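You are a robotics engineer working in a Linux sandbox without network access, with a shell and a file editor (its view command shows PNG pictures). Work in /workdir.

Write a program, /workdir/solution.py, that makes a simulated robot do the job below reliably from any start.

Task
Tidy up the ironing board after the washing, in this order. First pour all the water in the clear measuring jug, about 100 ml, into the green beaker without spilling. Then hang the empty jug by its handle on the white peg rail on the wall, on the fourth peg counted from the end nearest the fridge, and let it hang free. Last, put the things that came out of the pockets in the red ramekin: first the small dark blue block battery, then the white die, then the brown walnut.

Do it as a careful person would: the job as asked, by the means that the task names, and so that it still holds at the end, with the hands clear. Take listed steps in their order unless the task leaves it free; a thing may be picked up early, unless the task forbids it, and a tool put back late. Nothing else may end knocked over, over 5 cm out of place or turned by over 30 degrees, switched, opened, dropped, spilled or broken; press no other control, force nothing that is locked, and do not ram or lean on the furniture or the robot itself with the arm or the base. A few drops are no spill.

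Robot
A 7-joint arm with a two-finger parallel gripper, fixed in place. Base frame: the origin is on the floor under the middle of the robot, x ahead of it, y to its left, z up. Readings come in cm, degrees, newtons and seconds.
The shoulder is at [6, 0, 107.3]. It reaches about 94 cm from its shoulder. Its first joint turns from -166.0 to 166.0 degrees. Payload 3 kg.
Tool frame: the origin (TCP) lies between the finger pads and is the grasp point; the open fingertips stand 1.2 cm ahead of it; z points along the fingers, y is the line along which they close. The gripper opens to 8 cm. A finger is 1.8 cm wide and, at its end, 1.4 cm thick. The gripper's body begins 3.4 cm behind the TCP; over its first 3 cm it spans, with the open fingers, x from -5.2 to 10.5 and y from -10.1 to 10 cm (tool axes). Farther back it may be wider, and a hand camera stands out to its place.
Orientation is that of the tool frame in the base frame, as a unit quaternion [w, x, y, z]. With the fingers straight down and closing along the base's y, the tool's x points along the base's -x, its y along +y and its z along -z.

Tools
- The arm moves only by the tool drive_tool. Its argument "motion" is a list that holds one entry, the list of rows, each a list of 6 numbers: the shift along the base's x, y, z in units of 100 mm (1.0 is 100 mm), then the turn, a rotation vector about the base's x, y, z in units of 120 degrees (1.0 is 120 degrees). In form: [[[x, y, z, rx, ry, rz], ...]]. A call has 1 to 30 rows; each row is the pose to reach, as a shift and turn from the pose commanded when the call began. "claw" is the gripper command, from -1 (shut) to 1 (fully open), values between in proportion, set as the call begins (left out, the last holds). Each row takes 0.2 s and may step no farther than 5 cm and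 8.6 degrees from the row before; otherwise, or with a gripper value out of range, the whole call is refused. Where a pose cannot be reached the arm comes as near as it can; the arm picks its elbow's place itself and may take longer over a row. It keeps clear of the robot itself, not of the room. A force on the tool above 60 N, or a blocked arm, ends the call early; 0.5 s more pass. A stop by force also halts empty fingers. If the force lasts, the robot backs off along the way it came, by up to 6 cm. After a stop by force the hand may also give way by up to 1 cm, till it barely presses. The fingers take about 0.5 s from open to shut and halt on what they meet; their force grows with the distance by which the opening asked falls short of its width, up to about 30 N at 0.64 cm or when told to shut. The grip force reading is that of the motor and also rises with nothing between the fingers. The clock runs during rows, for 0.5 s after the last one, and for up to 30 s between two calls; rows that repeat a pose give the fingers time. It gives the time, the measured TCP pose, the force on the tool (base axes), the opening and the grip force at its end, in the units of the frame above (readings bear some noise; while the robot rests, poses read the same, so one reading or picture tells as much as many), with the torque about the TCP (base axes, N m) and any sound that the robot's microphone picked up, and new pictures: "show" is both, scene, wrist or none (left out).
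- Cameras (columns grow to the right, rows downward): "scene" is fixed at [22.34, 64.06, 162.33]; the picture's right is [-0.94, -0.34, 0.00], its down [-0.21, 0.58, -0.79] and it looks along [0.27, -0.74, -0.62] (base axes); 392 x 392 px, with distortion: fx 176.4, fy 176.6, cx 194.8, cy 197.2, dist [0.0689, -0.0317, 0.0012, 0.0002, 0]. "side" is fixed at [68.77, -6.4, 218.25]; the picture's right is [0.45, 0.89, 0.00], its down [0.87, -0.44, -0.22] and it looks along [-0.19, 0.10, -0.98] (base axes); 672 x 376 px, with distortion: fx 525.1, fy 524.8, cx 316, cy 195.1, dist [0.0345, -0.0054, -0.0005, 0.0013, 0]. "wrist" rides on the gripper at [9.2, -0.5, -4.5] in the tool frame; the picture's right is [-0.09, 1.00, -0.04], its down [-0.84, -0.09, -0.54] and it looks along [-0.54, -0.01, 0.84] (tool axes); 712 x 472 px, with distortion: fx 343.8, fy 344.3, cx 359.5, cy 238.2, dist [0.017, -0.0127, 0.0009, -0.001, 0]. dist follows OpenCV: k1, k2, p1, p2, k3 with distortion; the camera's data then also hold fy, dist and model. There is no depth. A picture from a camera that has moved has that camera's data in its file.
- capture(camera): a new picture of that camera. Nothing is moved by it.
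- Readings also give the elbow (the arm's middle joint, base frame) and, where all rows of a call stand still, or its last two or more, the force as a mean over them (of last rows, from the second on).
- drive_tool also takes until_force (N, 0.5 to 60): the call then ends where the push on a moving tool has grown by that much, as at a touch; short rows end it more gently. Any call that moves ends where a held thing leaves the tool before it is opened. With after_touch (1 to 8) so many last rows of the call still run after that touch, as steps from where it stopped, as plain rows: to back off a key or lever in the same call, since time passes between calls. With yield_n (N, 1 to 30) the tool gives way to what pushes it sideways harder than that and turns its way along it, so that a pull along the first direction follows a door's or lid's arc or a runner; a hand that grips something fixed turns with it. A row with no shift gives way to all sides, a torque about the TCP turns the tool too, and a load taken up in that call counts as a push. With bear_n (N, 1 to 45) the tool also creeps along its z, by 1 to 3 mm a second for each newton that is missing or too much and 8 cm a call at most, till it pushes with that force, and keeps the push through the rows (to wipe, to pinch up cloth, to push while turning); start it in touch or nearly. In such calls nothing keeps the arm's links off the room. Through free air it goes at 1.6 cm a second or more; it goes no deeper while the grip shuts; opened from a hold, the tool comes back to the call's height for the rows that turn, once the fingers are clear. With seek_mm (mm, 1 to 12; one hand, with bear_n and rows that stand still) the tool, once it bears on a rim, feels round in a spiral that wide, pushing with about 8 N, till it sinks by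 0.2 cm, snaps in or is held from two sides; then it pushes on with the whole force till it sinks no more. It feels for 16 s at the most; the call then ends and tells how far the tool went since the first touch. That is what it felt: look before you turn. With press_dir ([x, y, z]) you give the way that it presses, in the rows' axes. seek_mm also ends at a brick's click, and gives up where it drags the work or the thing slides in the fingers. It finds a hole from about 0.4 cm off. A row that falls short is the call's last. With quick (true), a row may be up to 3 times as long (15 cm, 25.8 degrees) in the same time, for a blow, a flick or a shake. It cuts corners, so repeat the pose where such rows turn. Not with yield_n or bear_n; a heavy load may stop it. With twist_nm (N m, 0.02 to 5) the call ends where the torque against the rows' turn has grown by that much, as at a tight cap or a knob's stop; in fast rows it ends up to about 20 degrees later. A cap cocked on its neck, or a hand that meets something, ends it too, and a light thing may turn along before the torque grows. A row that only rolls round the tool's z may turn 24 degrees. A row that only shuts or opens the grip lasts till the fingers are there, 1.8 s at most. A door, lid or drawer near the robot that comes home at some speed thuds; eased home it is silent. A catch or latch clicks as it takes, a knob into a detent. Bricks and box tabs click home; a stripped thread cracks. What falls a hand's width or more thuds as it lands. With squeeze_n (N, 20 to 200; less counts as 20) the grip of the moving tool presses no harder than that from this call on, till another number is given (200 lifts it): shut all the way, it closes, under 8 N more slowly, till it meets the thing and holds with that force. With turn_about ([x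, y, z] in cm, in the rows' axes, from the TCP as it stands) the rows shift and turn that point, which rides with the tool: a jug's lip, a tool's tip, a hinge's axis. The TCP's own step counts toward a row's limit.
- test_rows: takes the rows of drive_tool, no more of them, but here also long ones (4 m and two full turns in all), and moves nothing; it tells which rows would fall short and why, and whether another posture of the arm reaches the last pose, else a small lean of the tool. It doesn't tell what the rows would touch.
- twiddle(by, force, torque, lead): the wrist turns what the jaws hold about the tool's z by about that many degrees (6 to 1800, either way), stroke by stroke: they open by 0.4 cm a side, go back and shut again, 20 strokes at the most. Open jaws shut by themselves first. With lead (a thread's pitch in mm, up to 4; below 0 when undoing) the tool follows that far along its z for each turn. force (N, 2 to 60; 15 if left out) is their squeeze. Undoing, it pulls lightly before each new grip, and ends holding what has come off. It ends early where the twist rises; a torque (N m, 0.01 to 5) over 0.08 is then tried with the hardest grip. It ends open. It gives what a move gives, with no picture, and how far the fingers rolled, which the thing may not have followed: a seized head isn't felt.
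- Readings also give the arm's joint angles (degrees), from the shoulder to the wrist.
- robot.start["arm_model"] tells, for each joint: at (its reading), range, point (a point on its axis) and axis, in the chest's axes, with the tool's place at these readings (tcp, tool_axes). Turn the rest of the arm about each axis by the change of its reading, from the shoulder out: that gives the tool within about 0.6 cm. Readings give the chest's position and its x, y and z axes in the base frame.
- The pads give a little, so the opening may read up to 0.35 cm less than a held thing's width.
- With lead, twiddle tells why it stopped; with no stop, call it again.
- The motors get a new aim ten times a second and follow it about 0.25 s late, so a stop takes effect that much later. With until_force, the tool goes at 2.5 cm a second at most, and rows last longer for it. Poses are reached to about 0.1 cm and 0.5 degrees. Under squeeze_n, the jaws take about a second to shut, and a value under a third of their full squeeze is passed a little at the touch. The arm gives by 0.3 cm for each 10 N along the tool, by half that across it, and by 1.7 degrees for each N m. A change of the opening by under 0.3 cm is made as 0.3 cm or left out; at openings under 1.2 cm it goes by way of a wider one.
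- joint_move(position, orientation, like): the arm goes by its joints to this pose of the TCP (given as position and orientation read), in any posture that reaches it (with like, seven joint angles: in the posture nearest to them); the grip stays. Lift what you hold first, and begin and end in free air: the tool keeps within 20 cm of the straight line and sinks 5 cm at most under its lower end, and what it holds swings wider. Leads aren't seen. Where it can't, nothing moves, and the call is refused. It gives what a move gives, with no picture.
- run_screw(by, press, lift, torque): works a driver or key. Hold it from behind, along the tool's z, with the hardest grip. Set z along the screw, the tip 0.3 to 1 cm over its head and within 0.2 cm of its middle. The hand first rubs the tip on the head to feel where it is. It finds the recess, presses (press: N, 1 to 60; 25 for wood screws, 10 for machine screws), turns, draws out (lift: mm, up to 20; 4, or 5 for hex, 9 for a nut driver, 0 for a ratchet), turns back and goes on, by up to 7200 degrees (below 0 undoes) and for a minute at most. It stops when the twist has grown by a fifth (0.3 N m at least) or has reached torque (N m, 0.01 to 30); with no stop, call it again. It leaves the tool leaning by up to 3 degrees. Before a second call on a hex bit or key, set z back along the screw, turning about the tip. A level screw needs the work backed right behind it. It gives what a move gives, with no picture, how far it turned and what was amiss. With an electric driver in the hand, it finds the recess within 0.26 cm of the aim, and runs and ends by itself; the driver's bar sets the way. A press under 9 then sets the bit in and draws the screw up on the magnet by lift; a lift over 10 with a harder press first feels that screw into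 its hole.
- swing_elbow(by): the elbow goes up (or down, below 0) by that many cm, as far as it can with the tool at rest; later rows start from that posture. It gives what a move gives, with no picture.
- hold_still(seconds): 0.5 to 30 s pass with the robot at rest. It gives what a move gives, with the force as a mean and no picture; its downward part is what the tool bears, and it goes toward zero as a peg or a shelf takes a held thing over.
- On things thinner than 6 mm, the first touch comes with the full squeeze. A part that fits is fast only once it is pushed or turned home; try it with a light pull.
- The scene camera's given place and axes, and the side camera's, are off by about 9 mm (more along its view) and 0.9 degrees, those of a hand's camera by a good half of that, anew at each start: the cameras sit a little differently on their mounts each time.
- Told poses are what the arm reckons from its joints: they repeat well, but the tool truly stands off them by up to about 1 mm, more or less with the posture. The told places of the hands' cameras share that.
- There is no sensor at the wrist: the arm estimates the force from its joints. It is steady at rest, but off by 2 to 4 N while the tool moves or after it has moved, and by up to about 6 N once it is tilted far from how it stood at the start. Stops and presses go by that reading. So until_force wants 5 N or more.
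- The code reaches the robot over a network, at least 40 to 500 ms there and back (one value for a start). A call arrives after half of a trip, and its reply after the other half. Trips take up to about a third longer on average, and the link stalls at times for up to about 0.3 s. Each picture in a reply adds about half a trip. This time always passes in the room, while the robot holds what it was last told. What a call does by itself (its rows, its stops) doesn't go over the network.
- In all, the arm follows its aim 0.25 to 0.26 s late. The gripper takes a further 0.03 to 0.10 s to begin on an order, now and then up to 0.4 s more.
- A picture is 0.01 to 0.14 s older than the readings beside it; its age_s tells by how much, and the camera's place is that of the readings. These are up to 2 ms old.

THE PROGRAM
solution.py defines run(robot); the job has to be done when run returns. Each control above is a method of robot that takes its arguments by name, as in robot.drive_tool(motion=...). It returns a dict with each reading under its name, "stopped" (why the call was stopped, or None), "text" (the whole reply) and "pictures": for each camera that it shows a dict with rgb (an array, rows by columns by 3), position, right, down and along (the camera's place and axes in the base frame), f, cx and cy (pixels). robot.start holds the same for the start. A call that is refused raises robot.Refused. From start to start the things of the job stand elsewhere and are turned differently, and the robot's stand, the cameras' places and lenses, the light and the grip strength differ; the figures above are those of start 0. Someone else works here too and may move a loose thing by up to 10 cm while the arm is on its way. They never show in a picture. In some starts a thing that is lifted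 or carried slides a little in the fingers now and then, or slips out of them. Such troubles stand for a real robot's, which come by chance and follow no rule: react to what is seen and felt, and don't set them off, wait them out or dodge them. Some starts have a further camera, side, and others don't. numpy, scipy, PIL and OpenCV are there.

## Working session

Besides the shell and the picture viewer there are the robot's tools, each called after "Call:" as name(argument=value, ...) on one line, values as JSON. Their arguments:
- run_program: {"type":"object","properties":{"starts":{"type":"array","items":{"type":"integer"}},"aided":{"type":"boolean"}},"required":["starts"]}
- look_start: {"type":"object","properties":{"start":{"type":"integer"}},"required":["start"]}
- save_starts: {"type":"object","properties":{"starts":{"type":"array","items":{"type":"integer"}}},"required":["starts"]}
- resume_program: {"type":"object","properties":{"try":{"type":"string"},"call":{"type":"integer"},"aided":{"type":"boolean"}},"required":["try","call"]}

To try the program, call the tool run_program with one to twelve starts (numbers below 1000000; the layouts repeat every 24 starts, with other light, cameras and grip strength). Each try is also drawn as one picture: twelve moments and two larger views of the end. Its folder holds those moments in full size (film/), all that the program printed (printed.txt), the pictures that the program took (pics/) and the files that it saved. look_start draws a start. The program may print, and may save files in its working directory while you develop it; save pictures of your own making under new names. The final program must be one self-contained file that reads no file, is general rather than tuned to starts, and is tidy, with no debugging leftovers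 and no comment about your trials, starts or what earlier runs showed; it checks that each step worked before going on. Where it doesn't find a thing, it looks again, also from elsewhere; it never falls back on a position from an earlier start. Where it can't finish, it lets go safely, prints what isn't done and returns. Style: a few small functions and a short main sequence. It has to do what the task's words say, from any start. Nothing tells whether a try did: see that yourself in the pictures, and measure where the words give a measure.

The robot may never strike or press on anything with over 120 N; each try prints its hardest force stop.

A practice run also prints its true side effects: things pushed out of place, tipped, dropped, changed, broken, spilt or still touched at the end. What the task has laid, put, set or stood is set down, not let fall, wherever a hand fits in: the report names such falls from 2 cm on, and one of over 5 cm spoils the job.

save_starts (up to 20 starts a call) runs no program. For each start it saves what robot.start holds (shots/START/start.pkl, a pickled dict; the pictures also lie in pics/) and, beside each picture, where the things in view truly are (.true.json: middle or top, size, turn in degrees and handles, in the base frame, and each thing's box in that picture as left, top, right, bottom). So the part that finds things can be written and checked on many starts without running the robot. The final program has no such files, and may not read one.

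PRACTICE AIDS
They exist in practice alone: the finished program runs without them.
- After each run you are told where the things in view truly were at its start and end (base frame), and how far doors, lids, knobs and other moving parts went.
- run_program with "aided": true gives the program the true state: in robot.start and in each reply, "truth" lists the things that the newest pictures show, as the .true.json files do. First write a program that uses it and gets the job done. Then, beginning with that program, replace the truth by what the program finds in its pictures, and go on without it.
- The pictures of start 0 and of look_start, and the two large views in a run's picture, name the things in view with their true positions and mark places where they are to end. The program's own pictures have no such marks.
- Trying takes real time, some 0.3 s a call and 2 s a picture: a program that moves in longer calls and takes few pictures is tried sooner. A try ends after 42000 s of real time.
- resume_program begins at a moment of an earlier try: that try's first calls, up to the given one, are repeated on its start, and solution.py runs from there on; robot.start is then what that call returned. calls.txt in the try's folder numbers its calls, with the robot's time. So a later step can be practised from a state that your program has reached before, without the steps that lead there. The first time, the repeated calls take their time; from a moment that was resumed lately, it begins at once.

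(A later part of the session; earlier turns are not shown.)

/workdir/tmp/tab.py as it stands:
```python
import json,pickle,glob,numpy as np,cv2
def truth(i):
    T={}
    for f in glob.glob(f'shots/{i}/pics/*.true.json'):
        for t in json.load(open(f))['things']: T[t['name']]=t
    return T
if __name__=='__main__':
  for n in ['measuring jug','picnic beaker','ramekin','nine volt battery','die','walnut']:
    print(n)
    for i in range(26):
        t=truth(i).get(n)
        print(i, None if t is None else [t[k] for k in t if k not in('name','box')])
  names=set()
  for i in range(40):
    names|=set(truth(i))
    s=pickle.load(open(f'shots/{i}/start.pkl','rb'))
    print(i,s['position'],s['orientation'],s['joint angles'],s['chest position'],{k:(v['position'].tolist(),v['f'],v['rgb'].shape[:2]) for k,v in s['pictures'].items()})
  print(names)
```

View /workdir/tmp/m_wrist0.png

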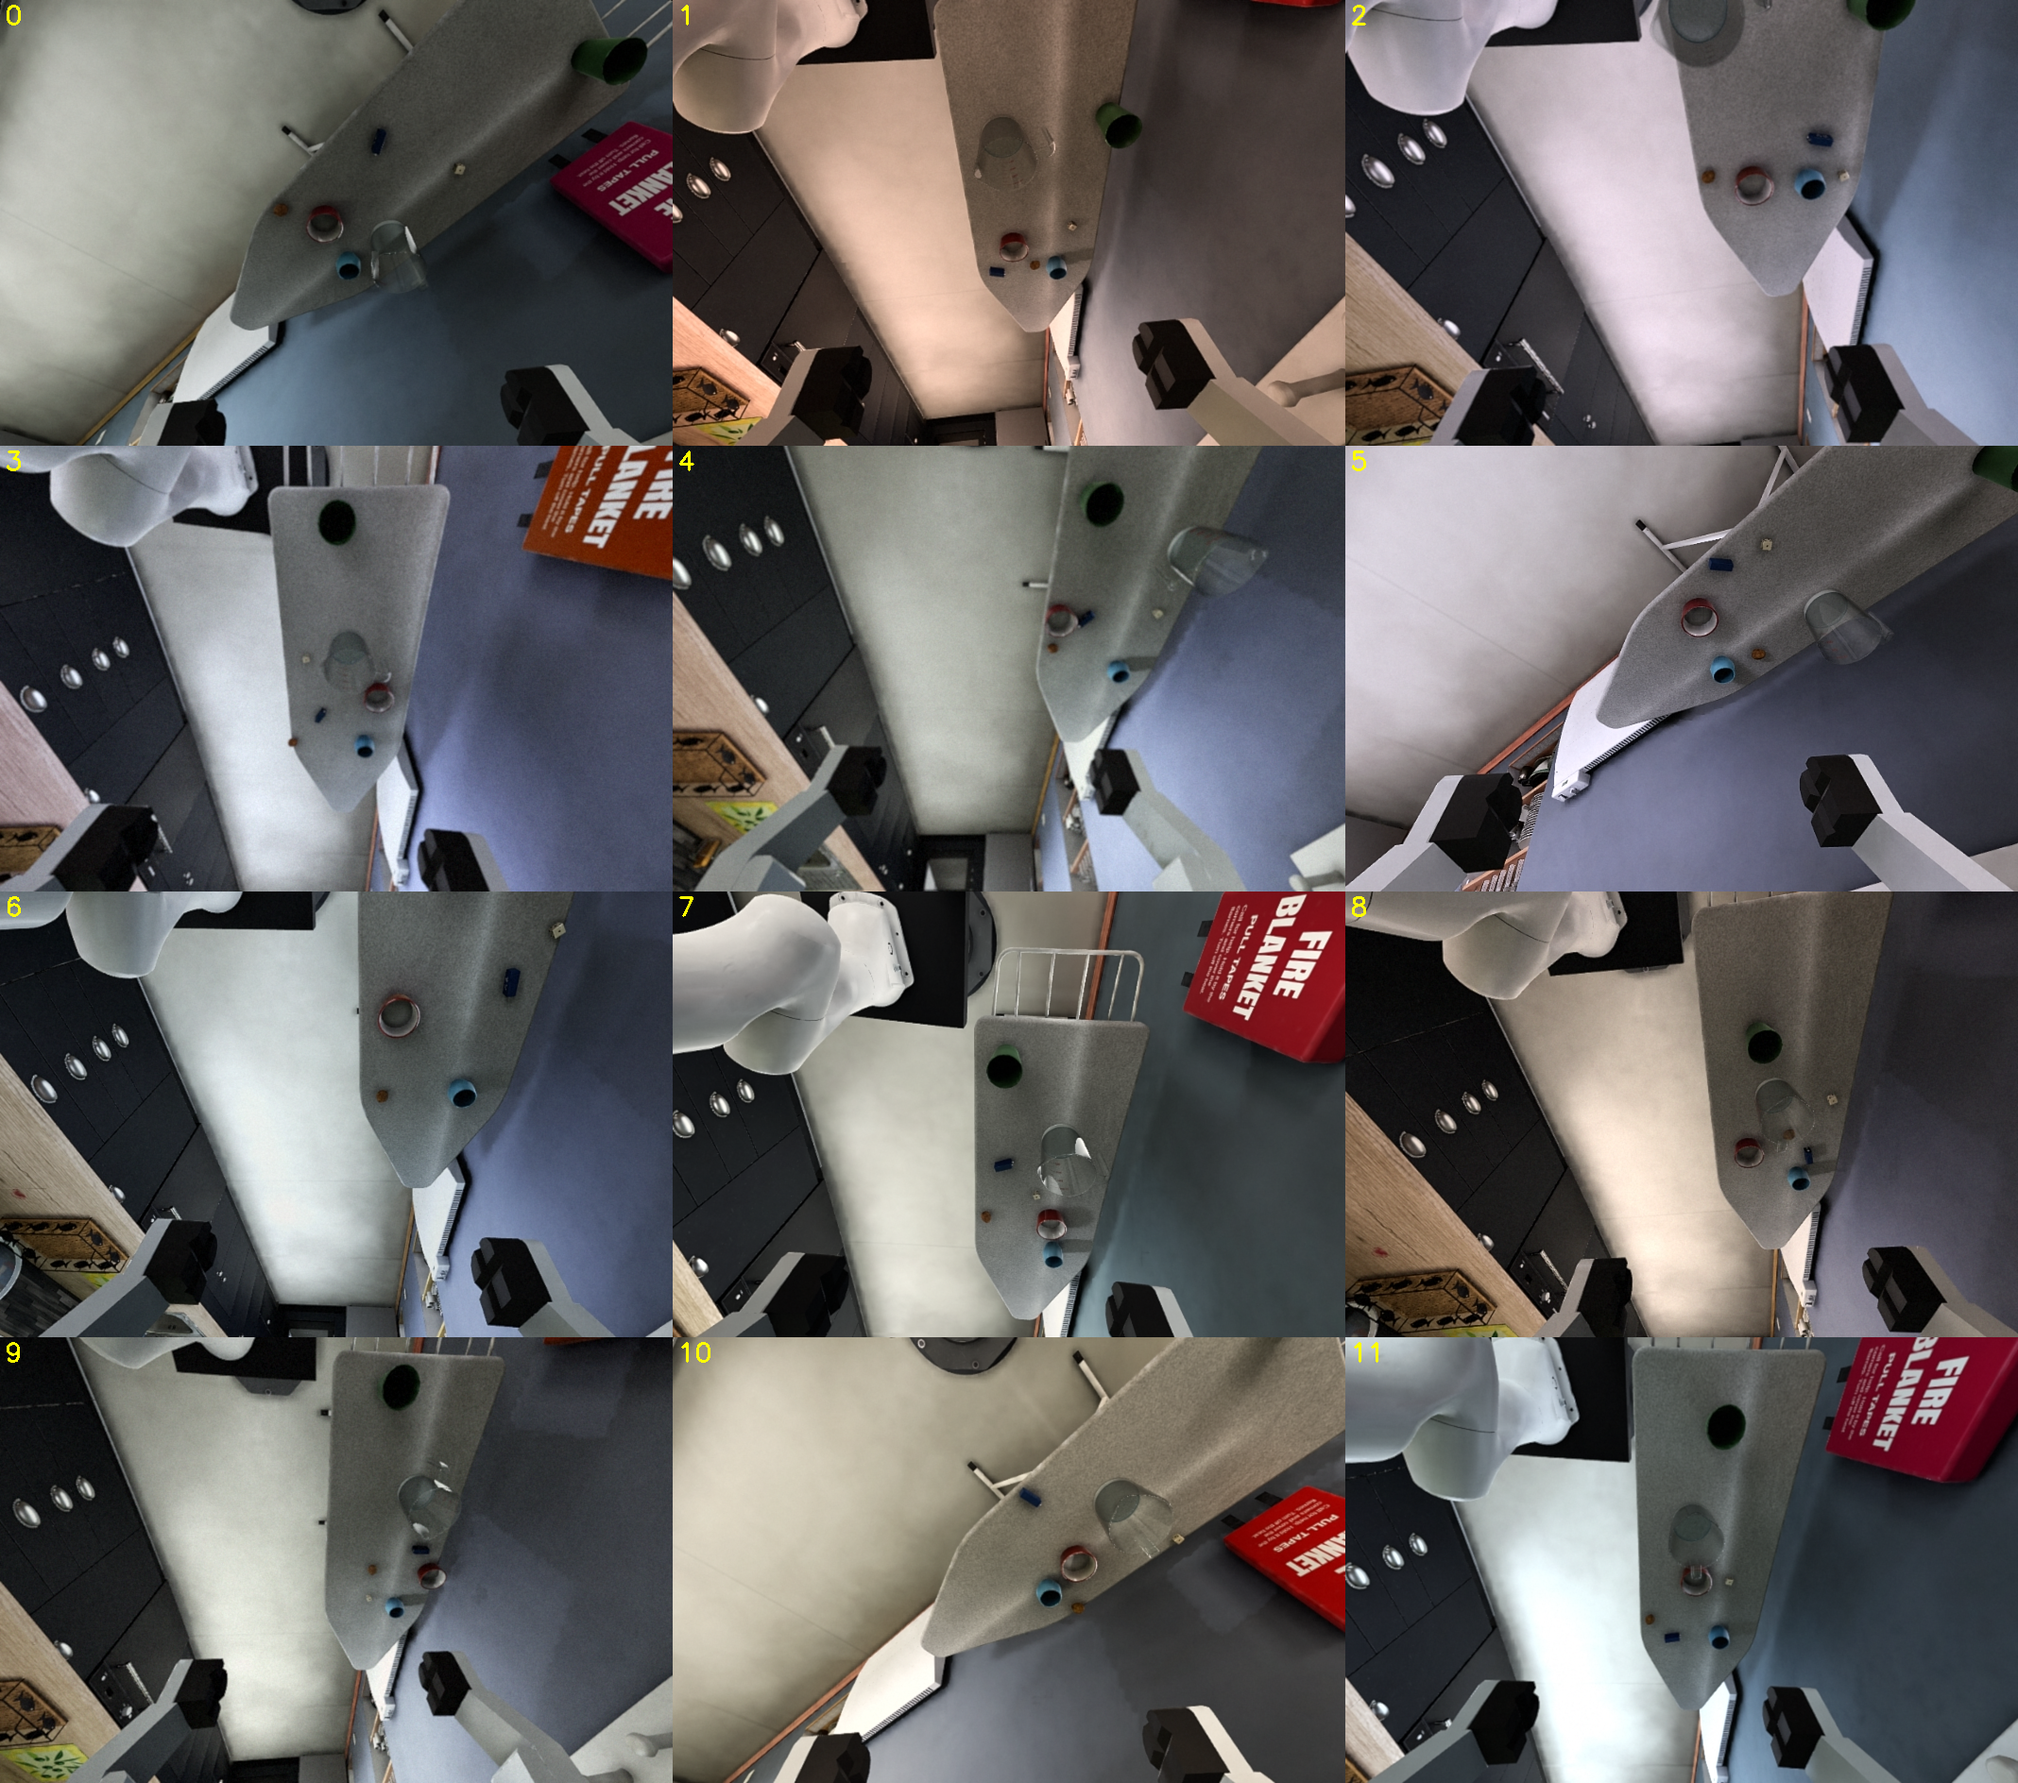

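View /workdir/tmp/m_scene0.png

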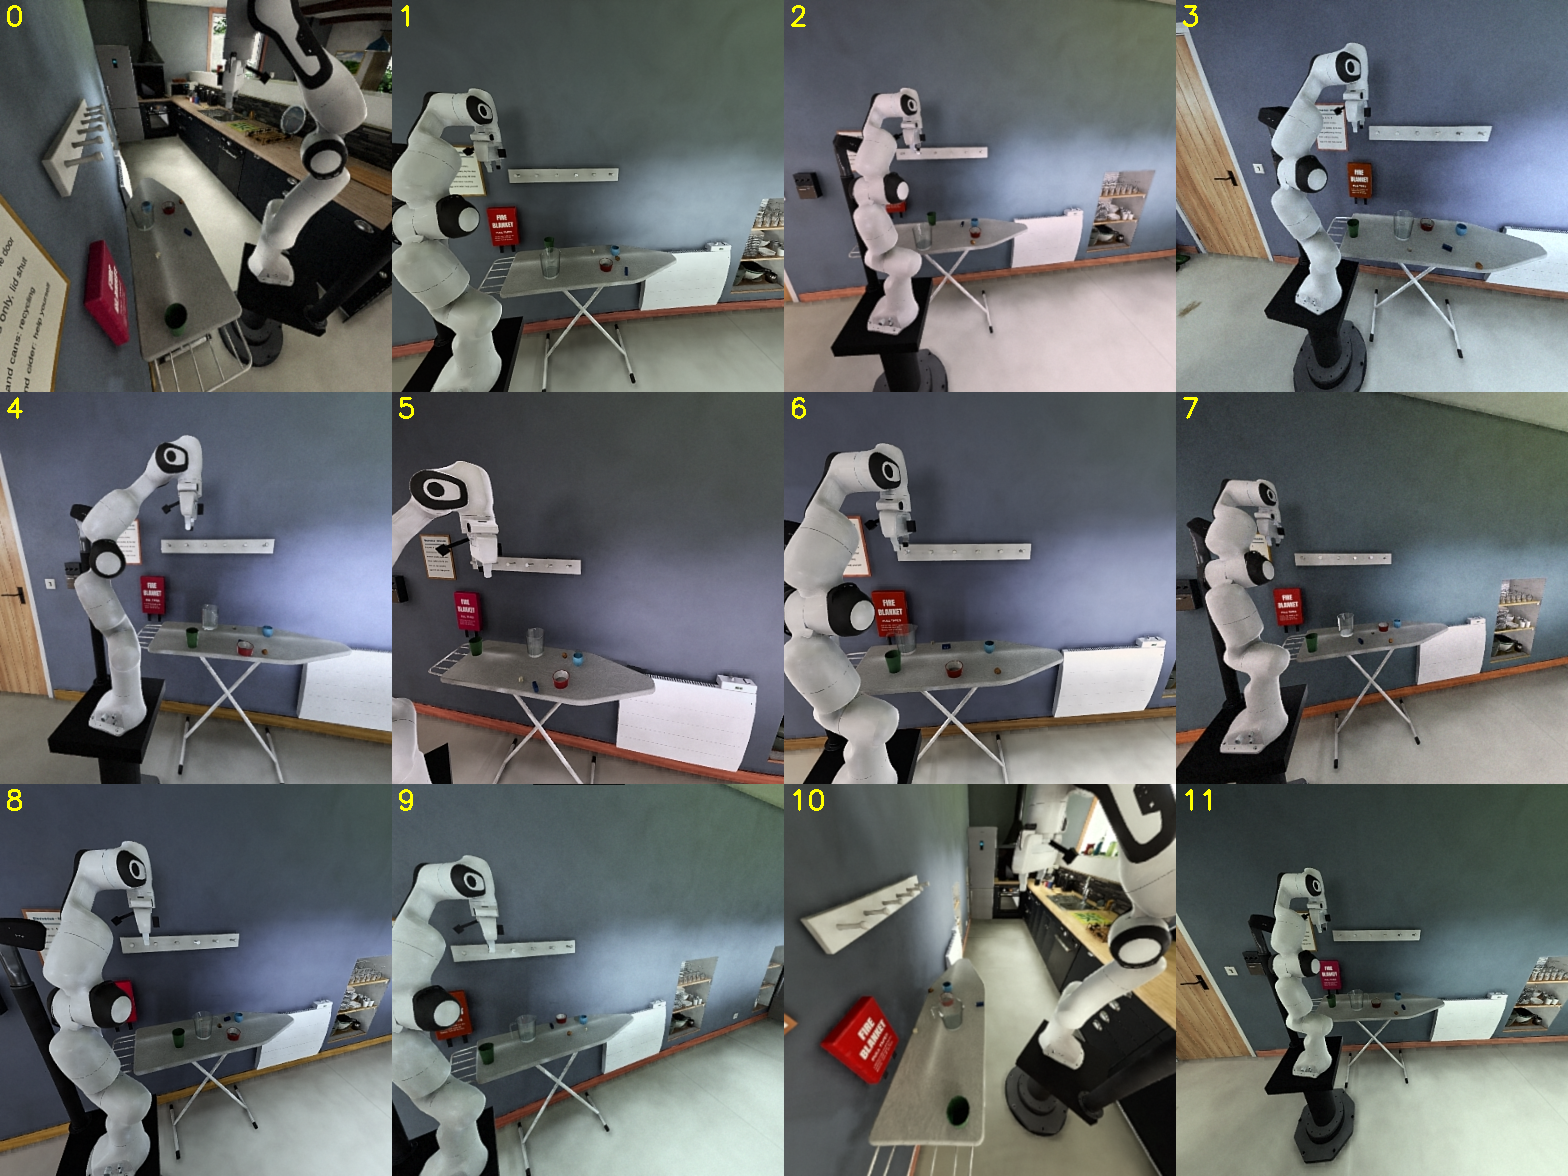

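View /workdir/tmp/m_side0.png

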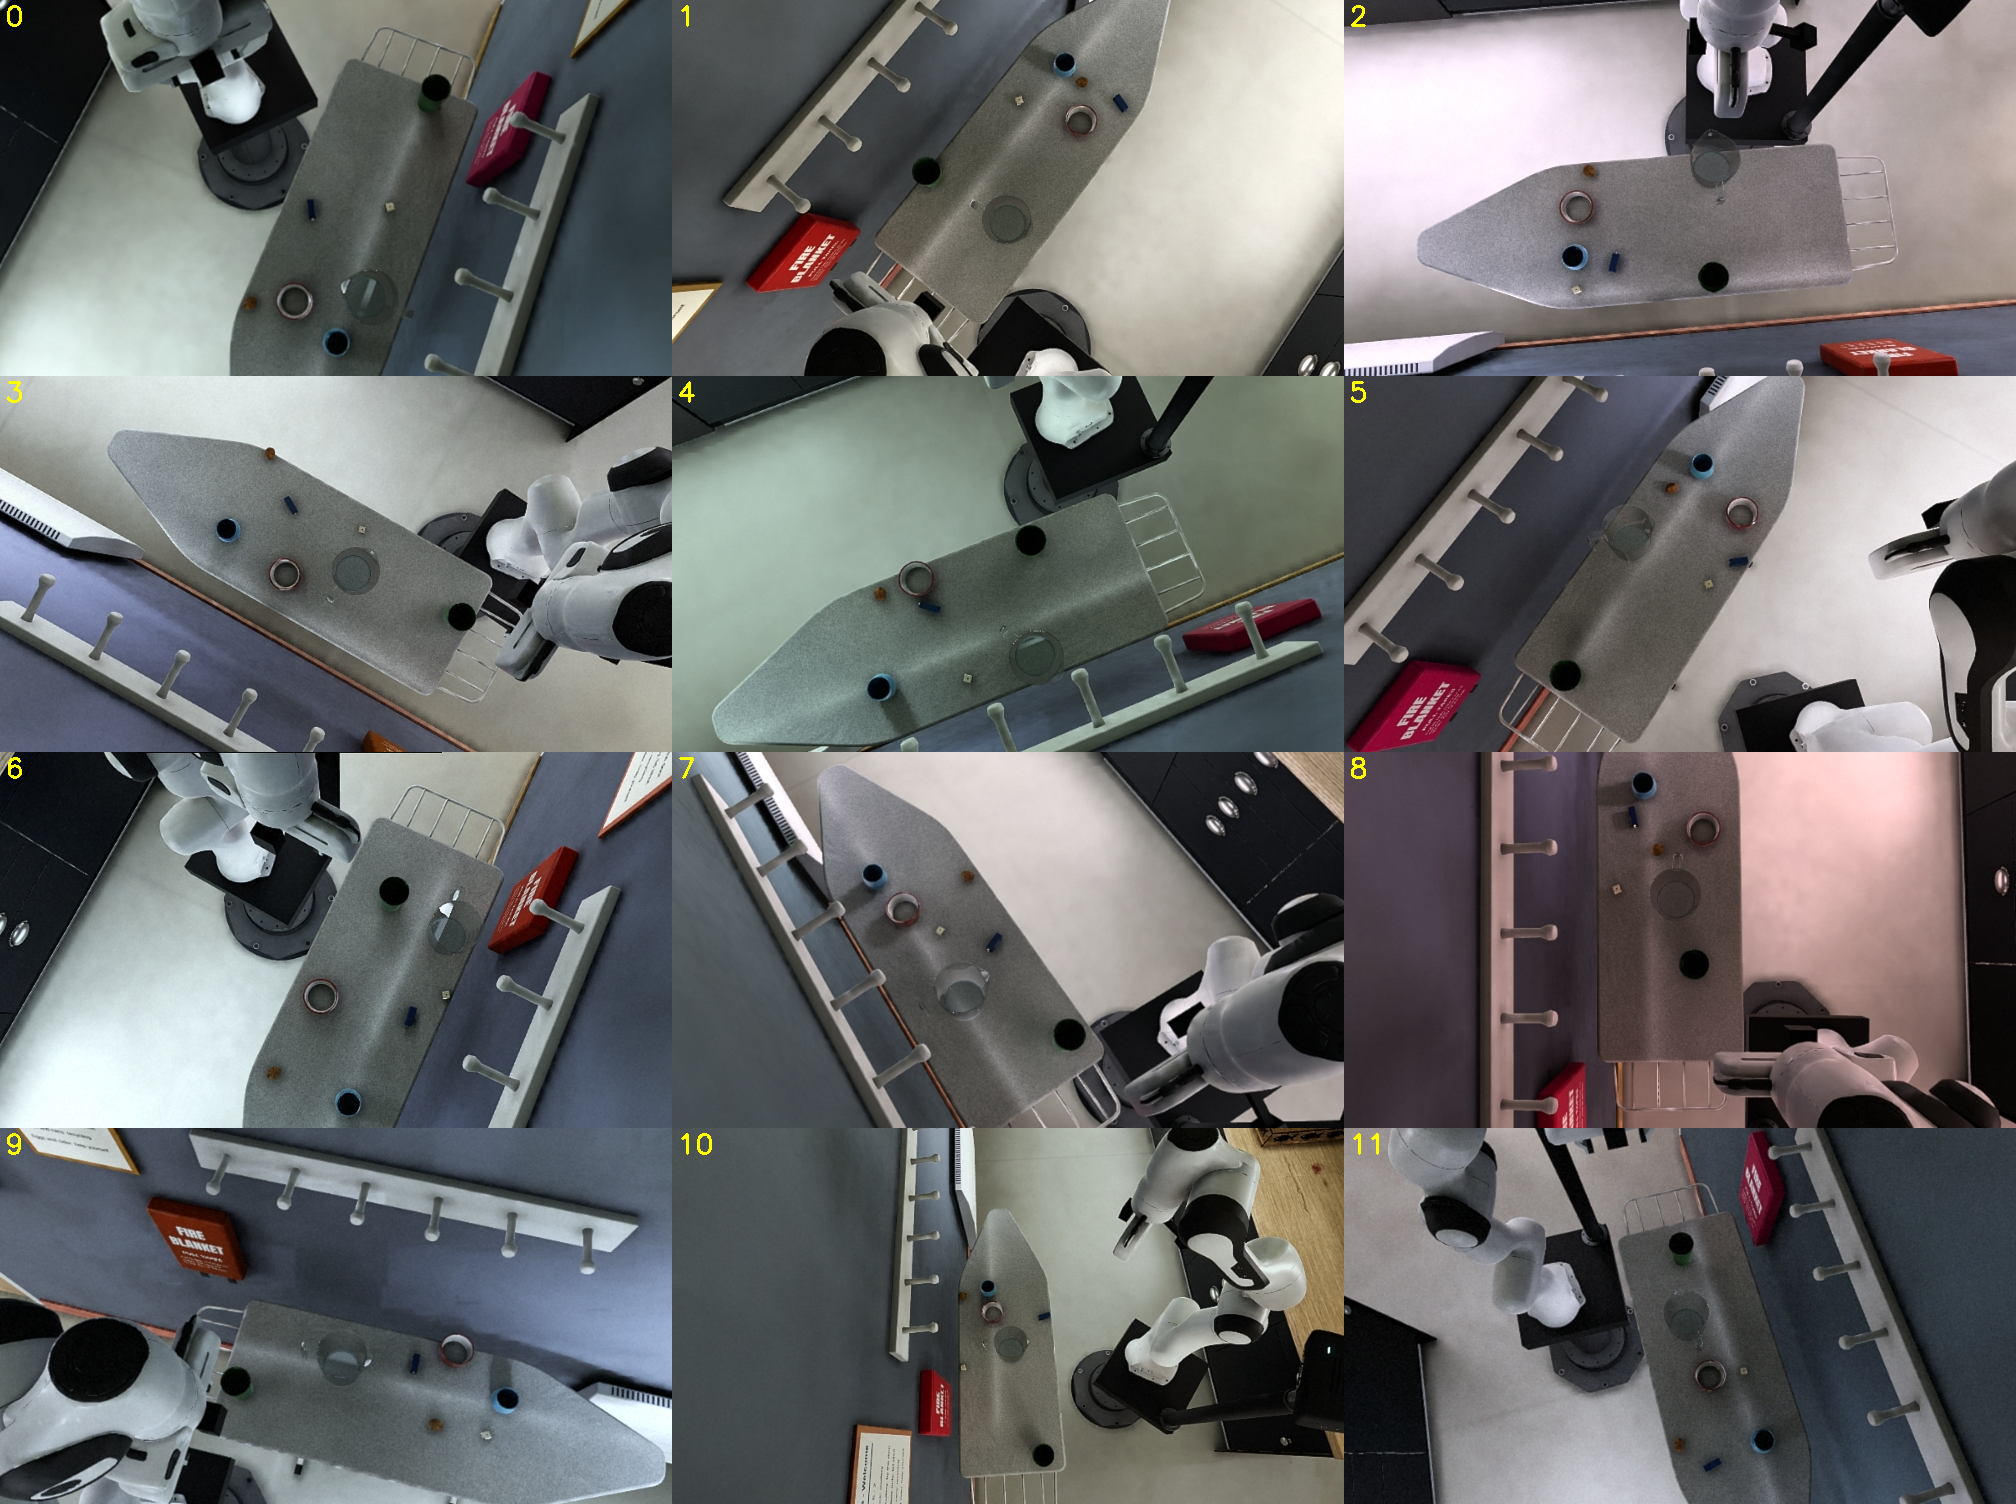

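```bash
cd /workdir; mkdir -p dev; cat > dev/base0.py <<'E'
import pickle, time
import numpy as np, cv2
from scipy.spatial.transform import Rotation as Rot
DOWN=np.diag([-1.,1,-1])
def rot(axis,deg): return Rot.from_rotvec(np.radians(deg)*np.asarray(axis,float)).as_matrix()
def pose(r):
    w,x,y,z=r['orientation']; return np.array(r['position'],float),Rot.from_quat([x,y,z,w]).as_matrix()
class Arm:
    def __init__(s,robot): s.r=robot; s.last=robot.start; s.log=[]
    def move(s,p,R,step=4.,turn=8.,**kw):
        for _ in range(5):
            p0,R0=pose(s.last); d=np.asarray(p)-p0; w=np.degrees(Rot.from_matrix(R@R0.T).as_rotvec())
            n=max(1,int(np.ceil(max(np.linalg.norm(d)/step,np.linalg.norm(w)/turn))))
            rows=[[*(d*k/n/10),*(w*k/n/120)] for k in range(1,min(n,29)+1)]
            rows.append(rows[-1])
            s.last=s.r.drive_tool(motion=[rows],**kw)
            if s.last['stopped']: print('STOP',s.last['text'])
            if n<=29 or s.last['stopped']: break
        return s.last
    def snap(s,tag,cam='wrist'):
        r=s.r.capture(camera=cam); pic=r['pictures'][cam]
        s.log.append(dict(tag=tag,cam=cam,pic=pic,truth=r.get('truth'),state={k:v for k,v in s.last.items() if k not in('pictures',)}))
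        return r
    def save(s): pickle.dump(s.log,open('log.pkl','wb'))
E
cat dev/base0.py > solution.py; cat >> solution.py <<'E'
def run(robot):
    import os; print(os.getcwd(), [m for m in dir(robot) if not m.startswith('_')])
    a=Arm(robot)
    for az in (0,45,90):
        Z=rot([0,0,1],az)
        r=a.move(np.array([6,0,146])+Z@[32,0,0],Z@DOWN)
        c=a.snap(f'board{az}')
    print(r['text']); print(r.keys()); print(c['text'],c.keys())
    for az in (90,55,20):
        Z=rot([0,0,1],az)
        r=a.move(np.array([6,0,150])+Z@[36,0,0],Z@rot([0,1,0],-30)@DOWN)
        a.snap(f'rail{az}')
    print(r['text'])
    print(robot.test_rows(motion=[[[0,0,-1,0,0,0],[9,0,0,0,0,0]]]))
    a.snap('s','scene')
    a.save()
E
```

```text
(no output)
```

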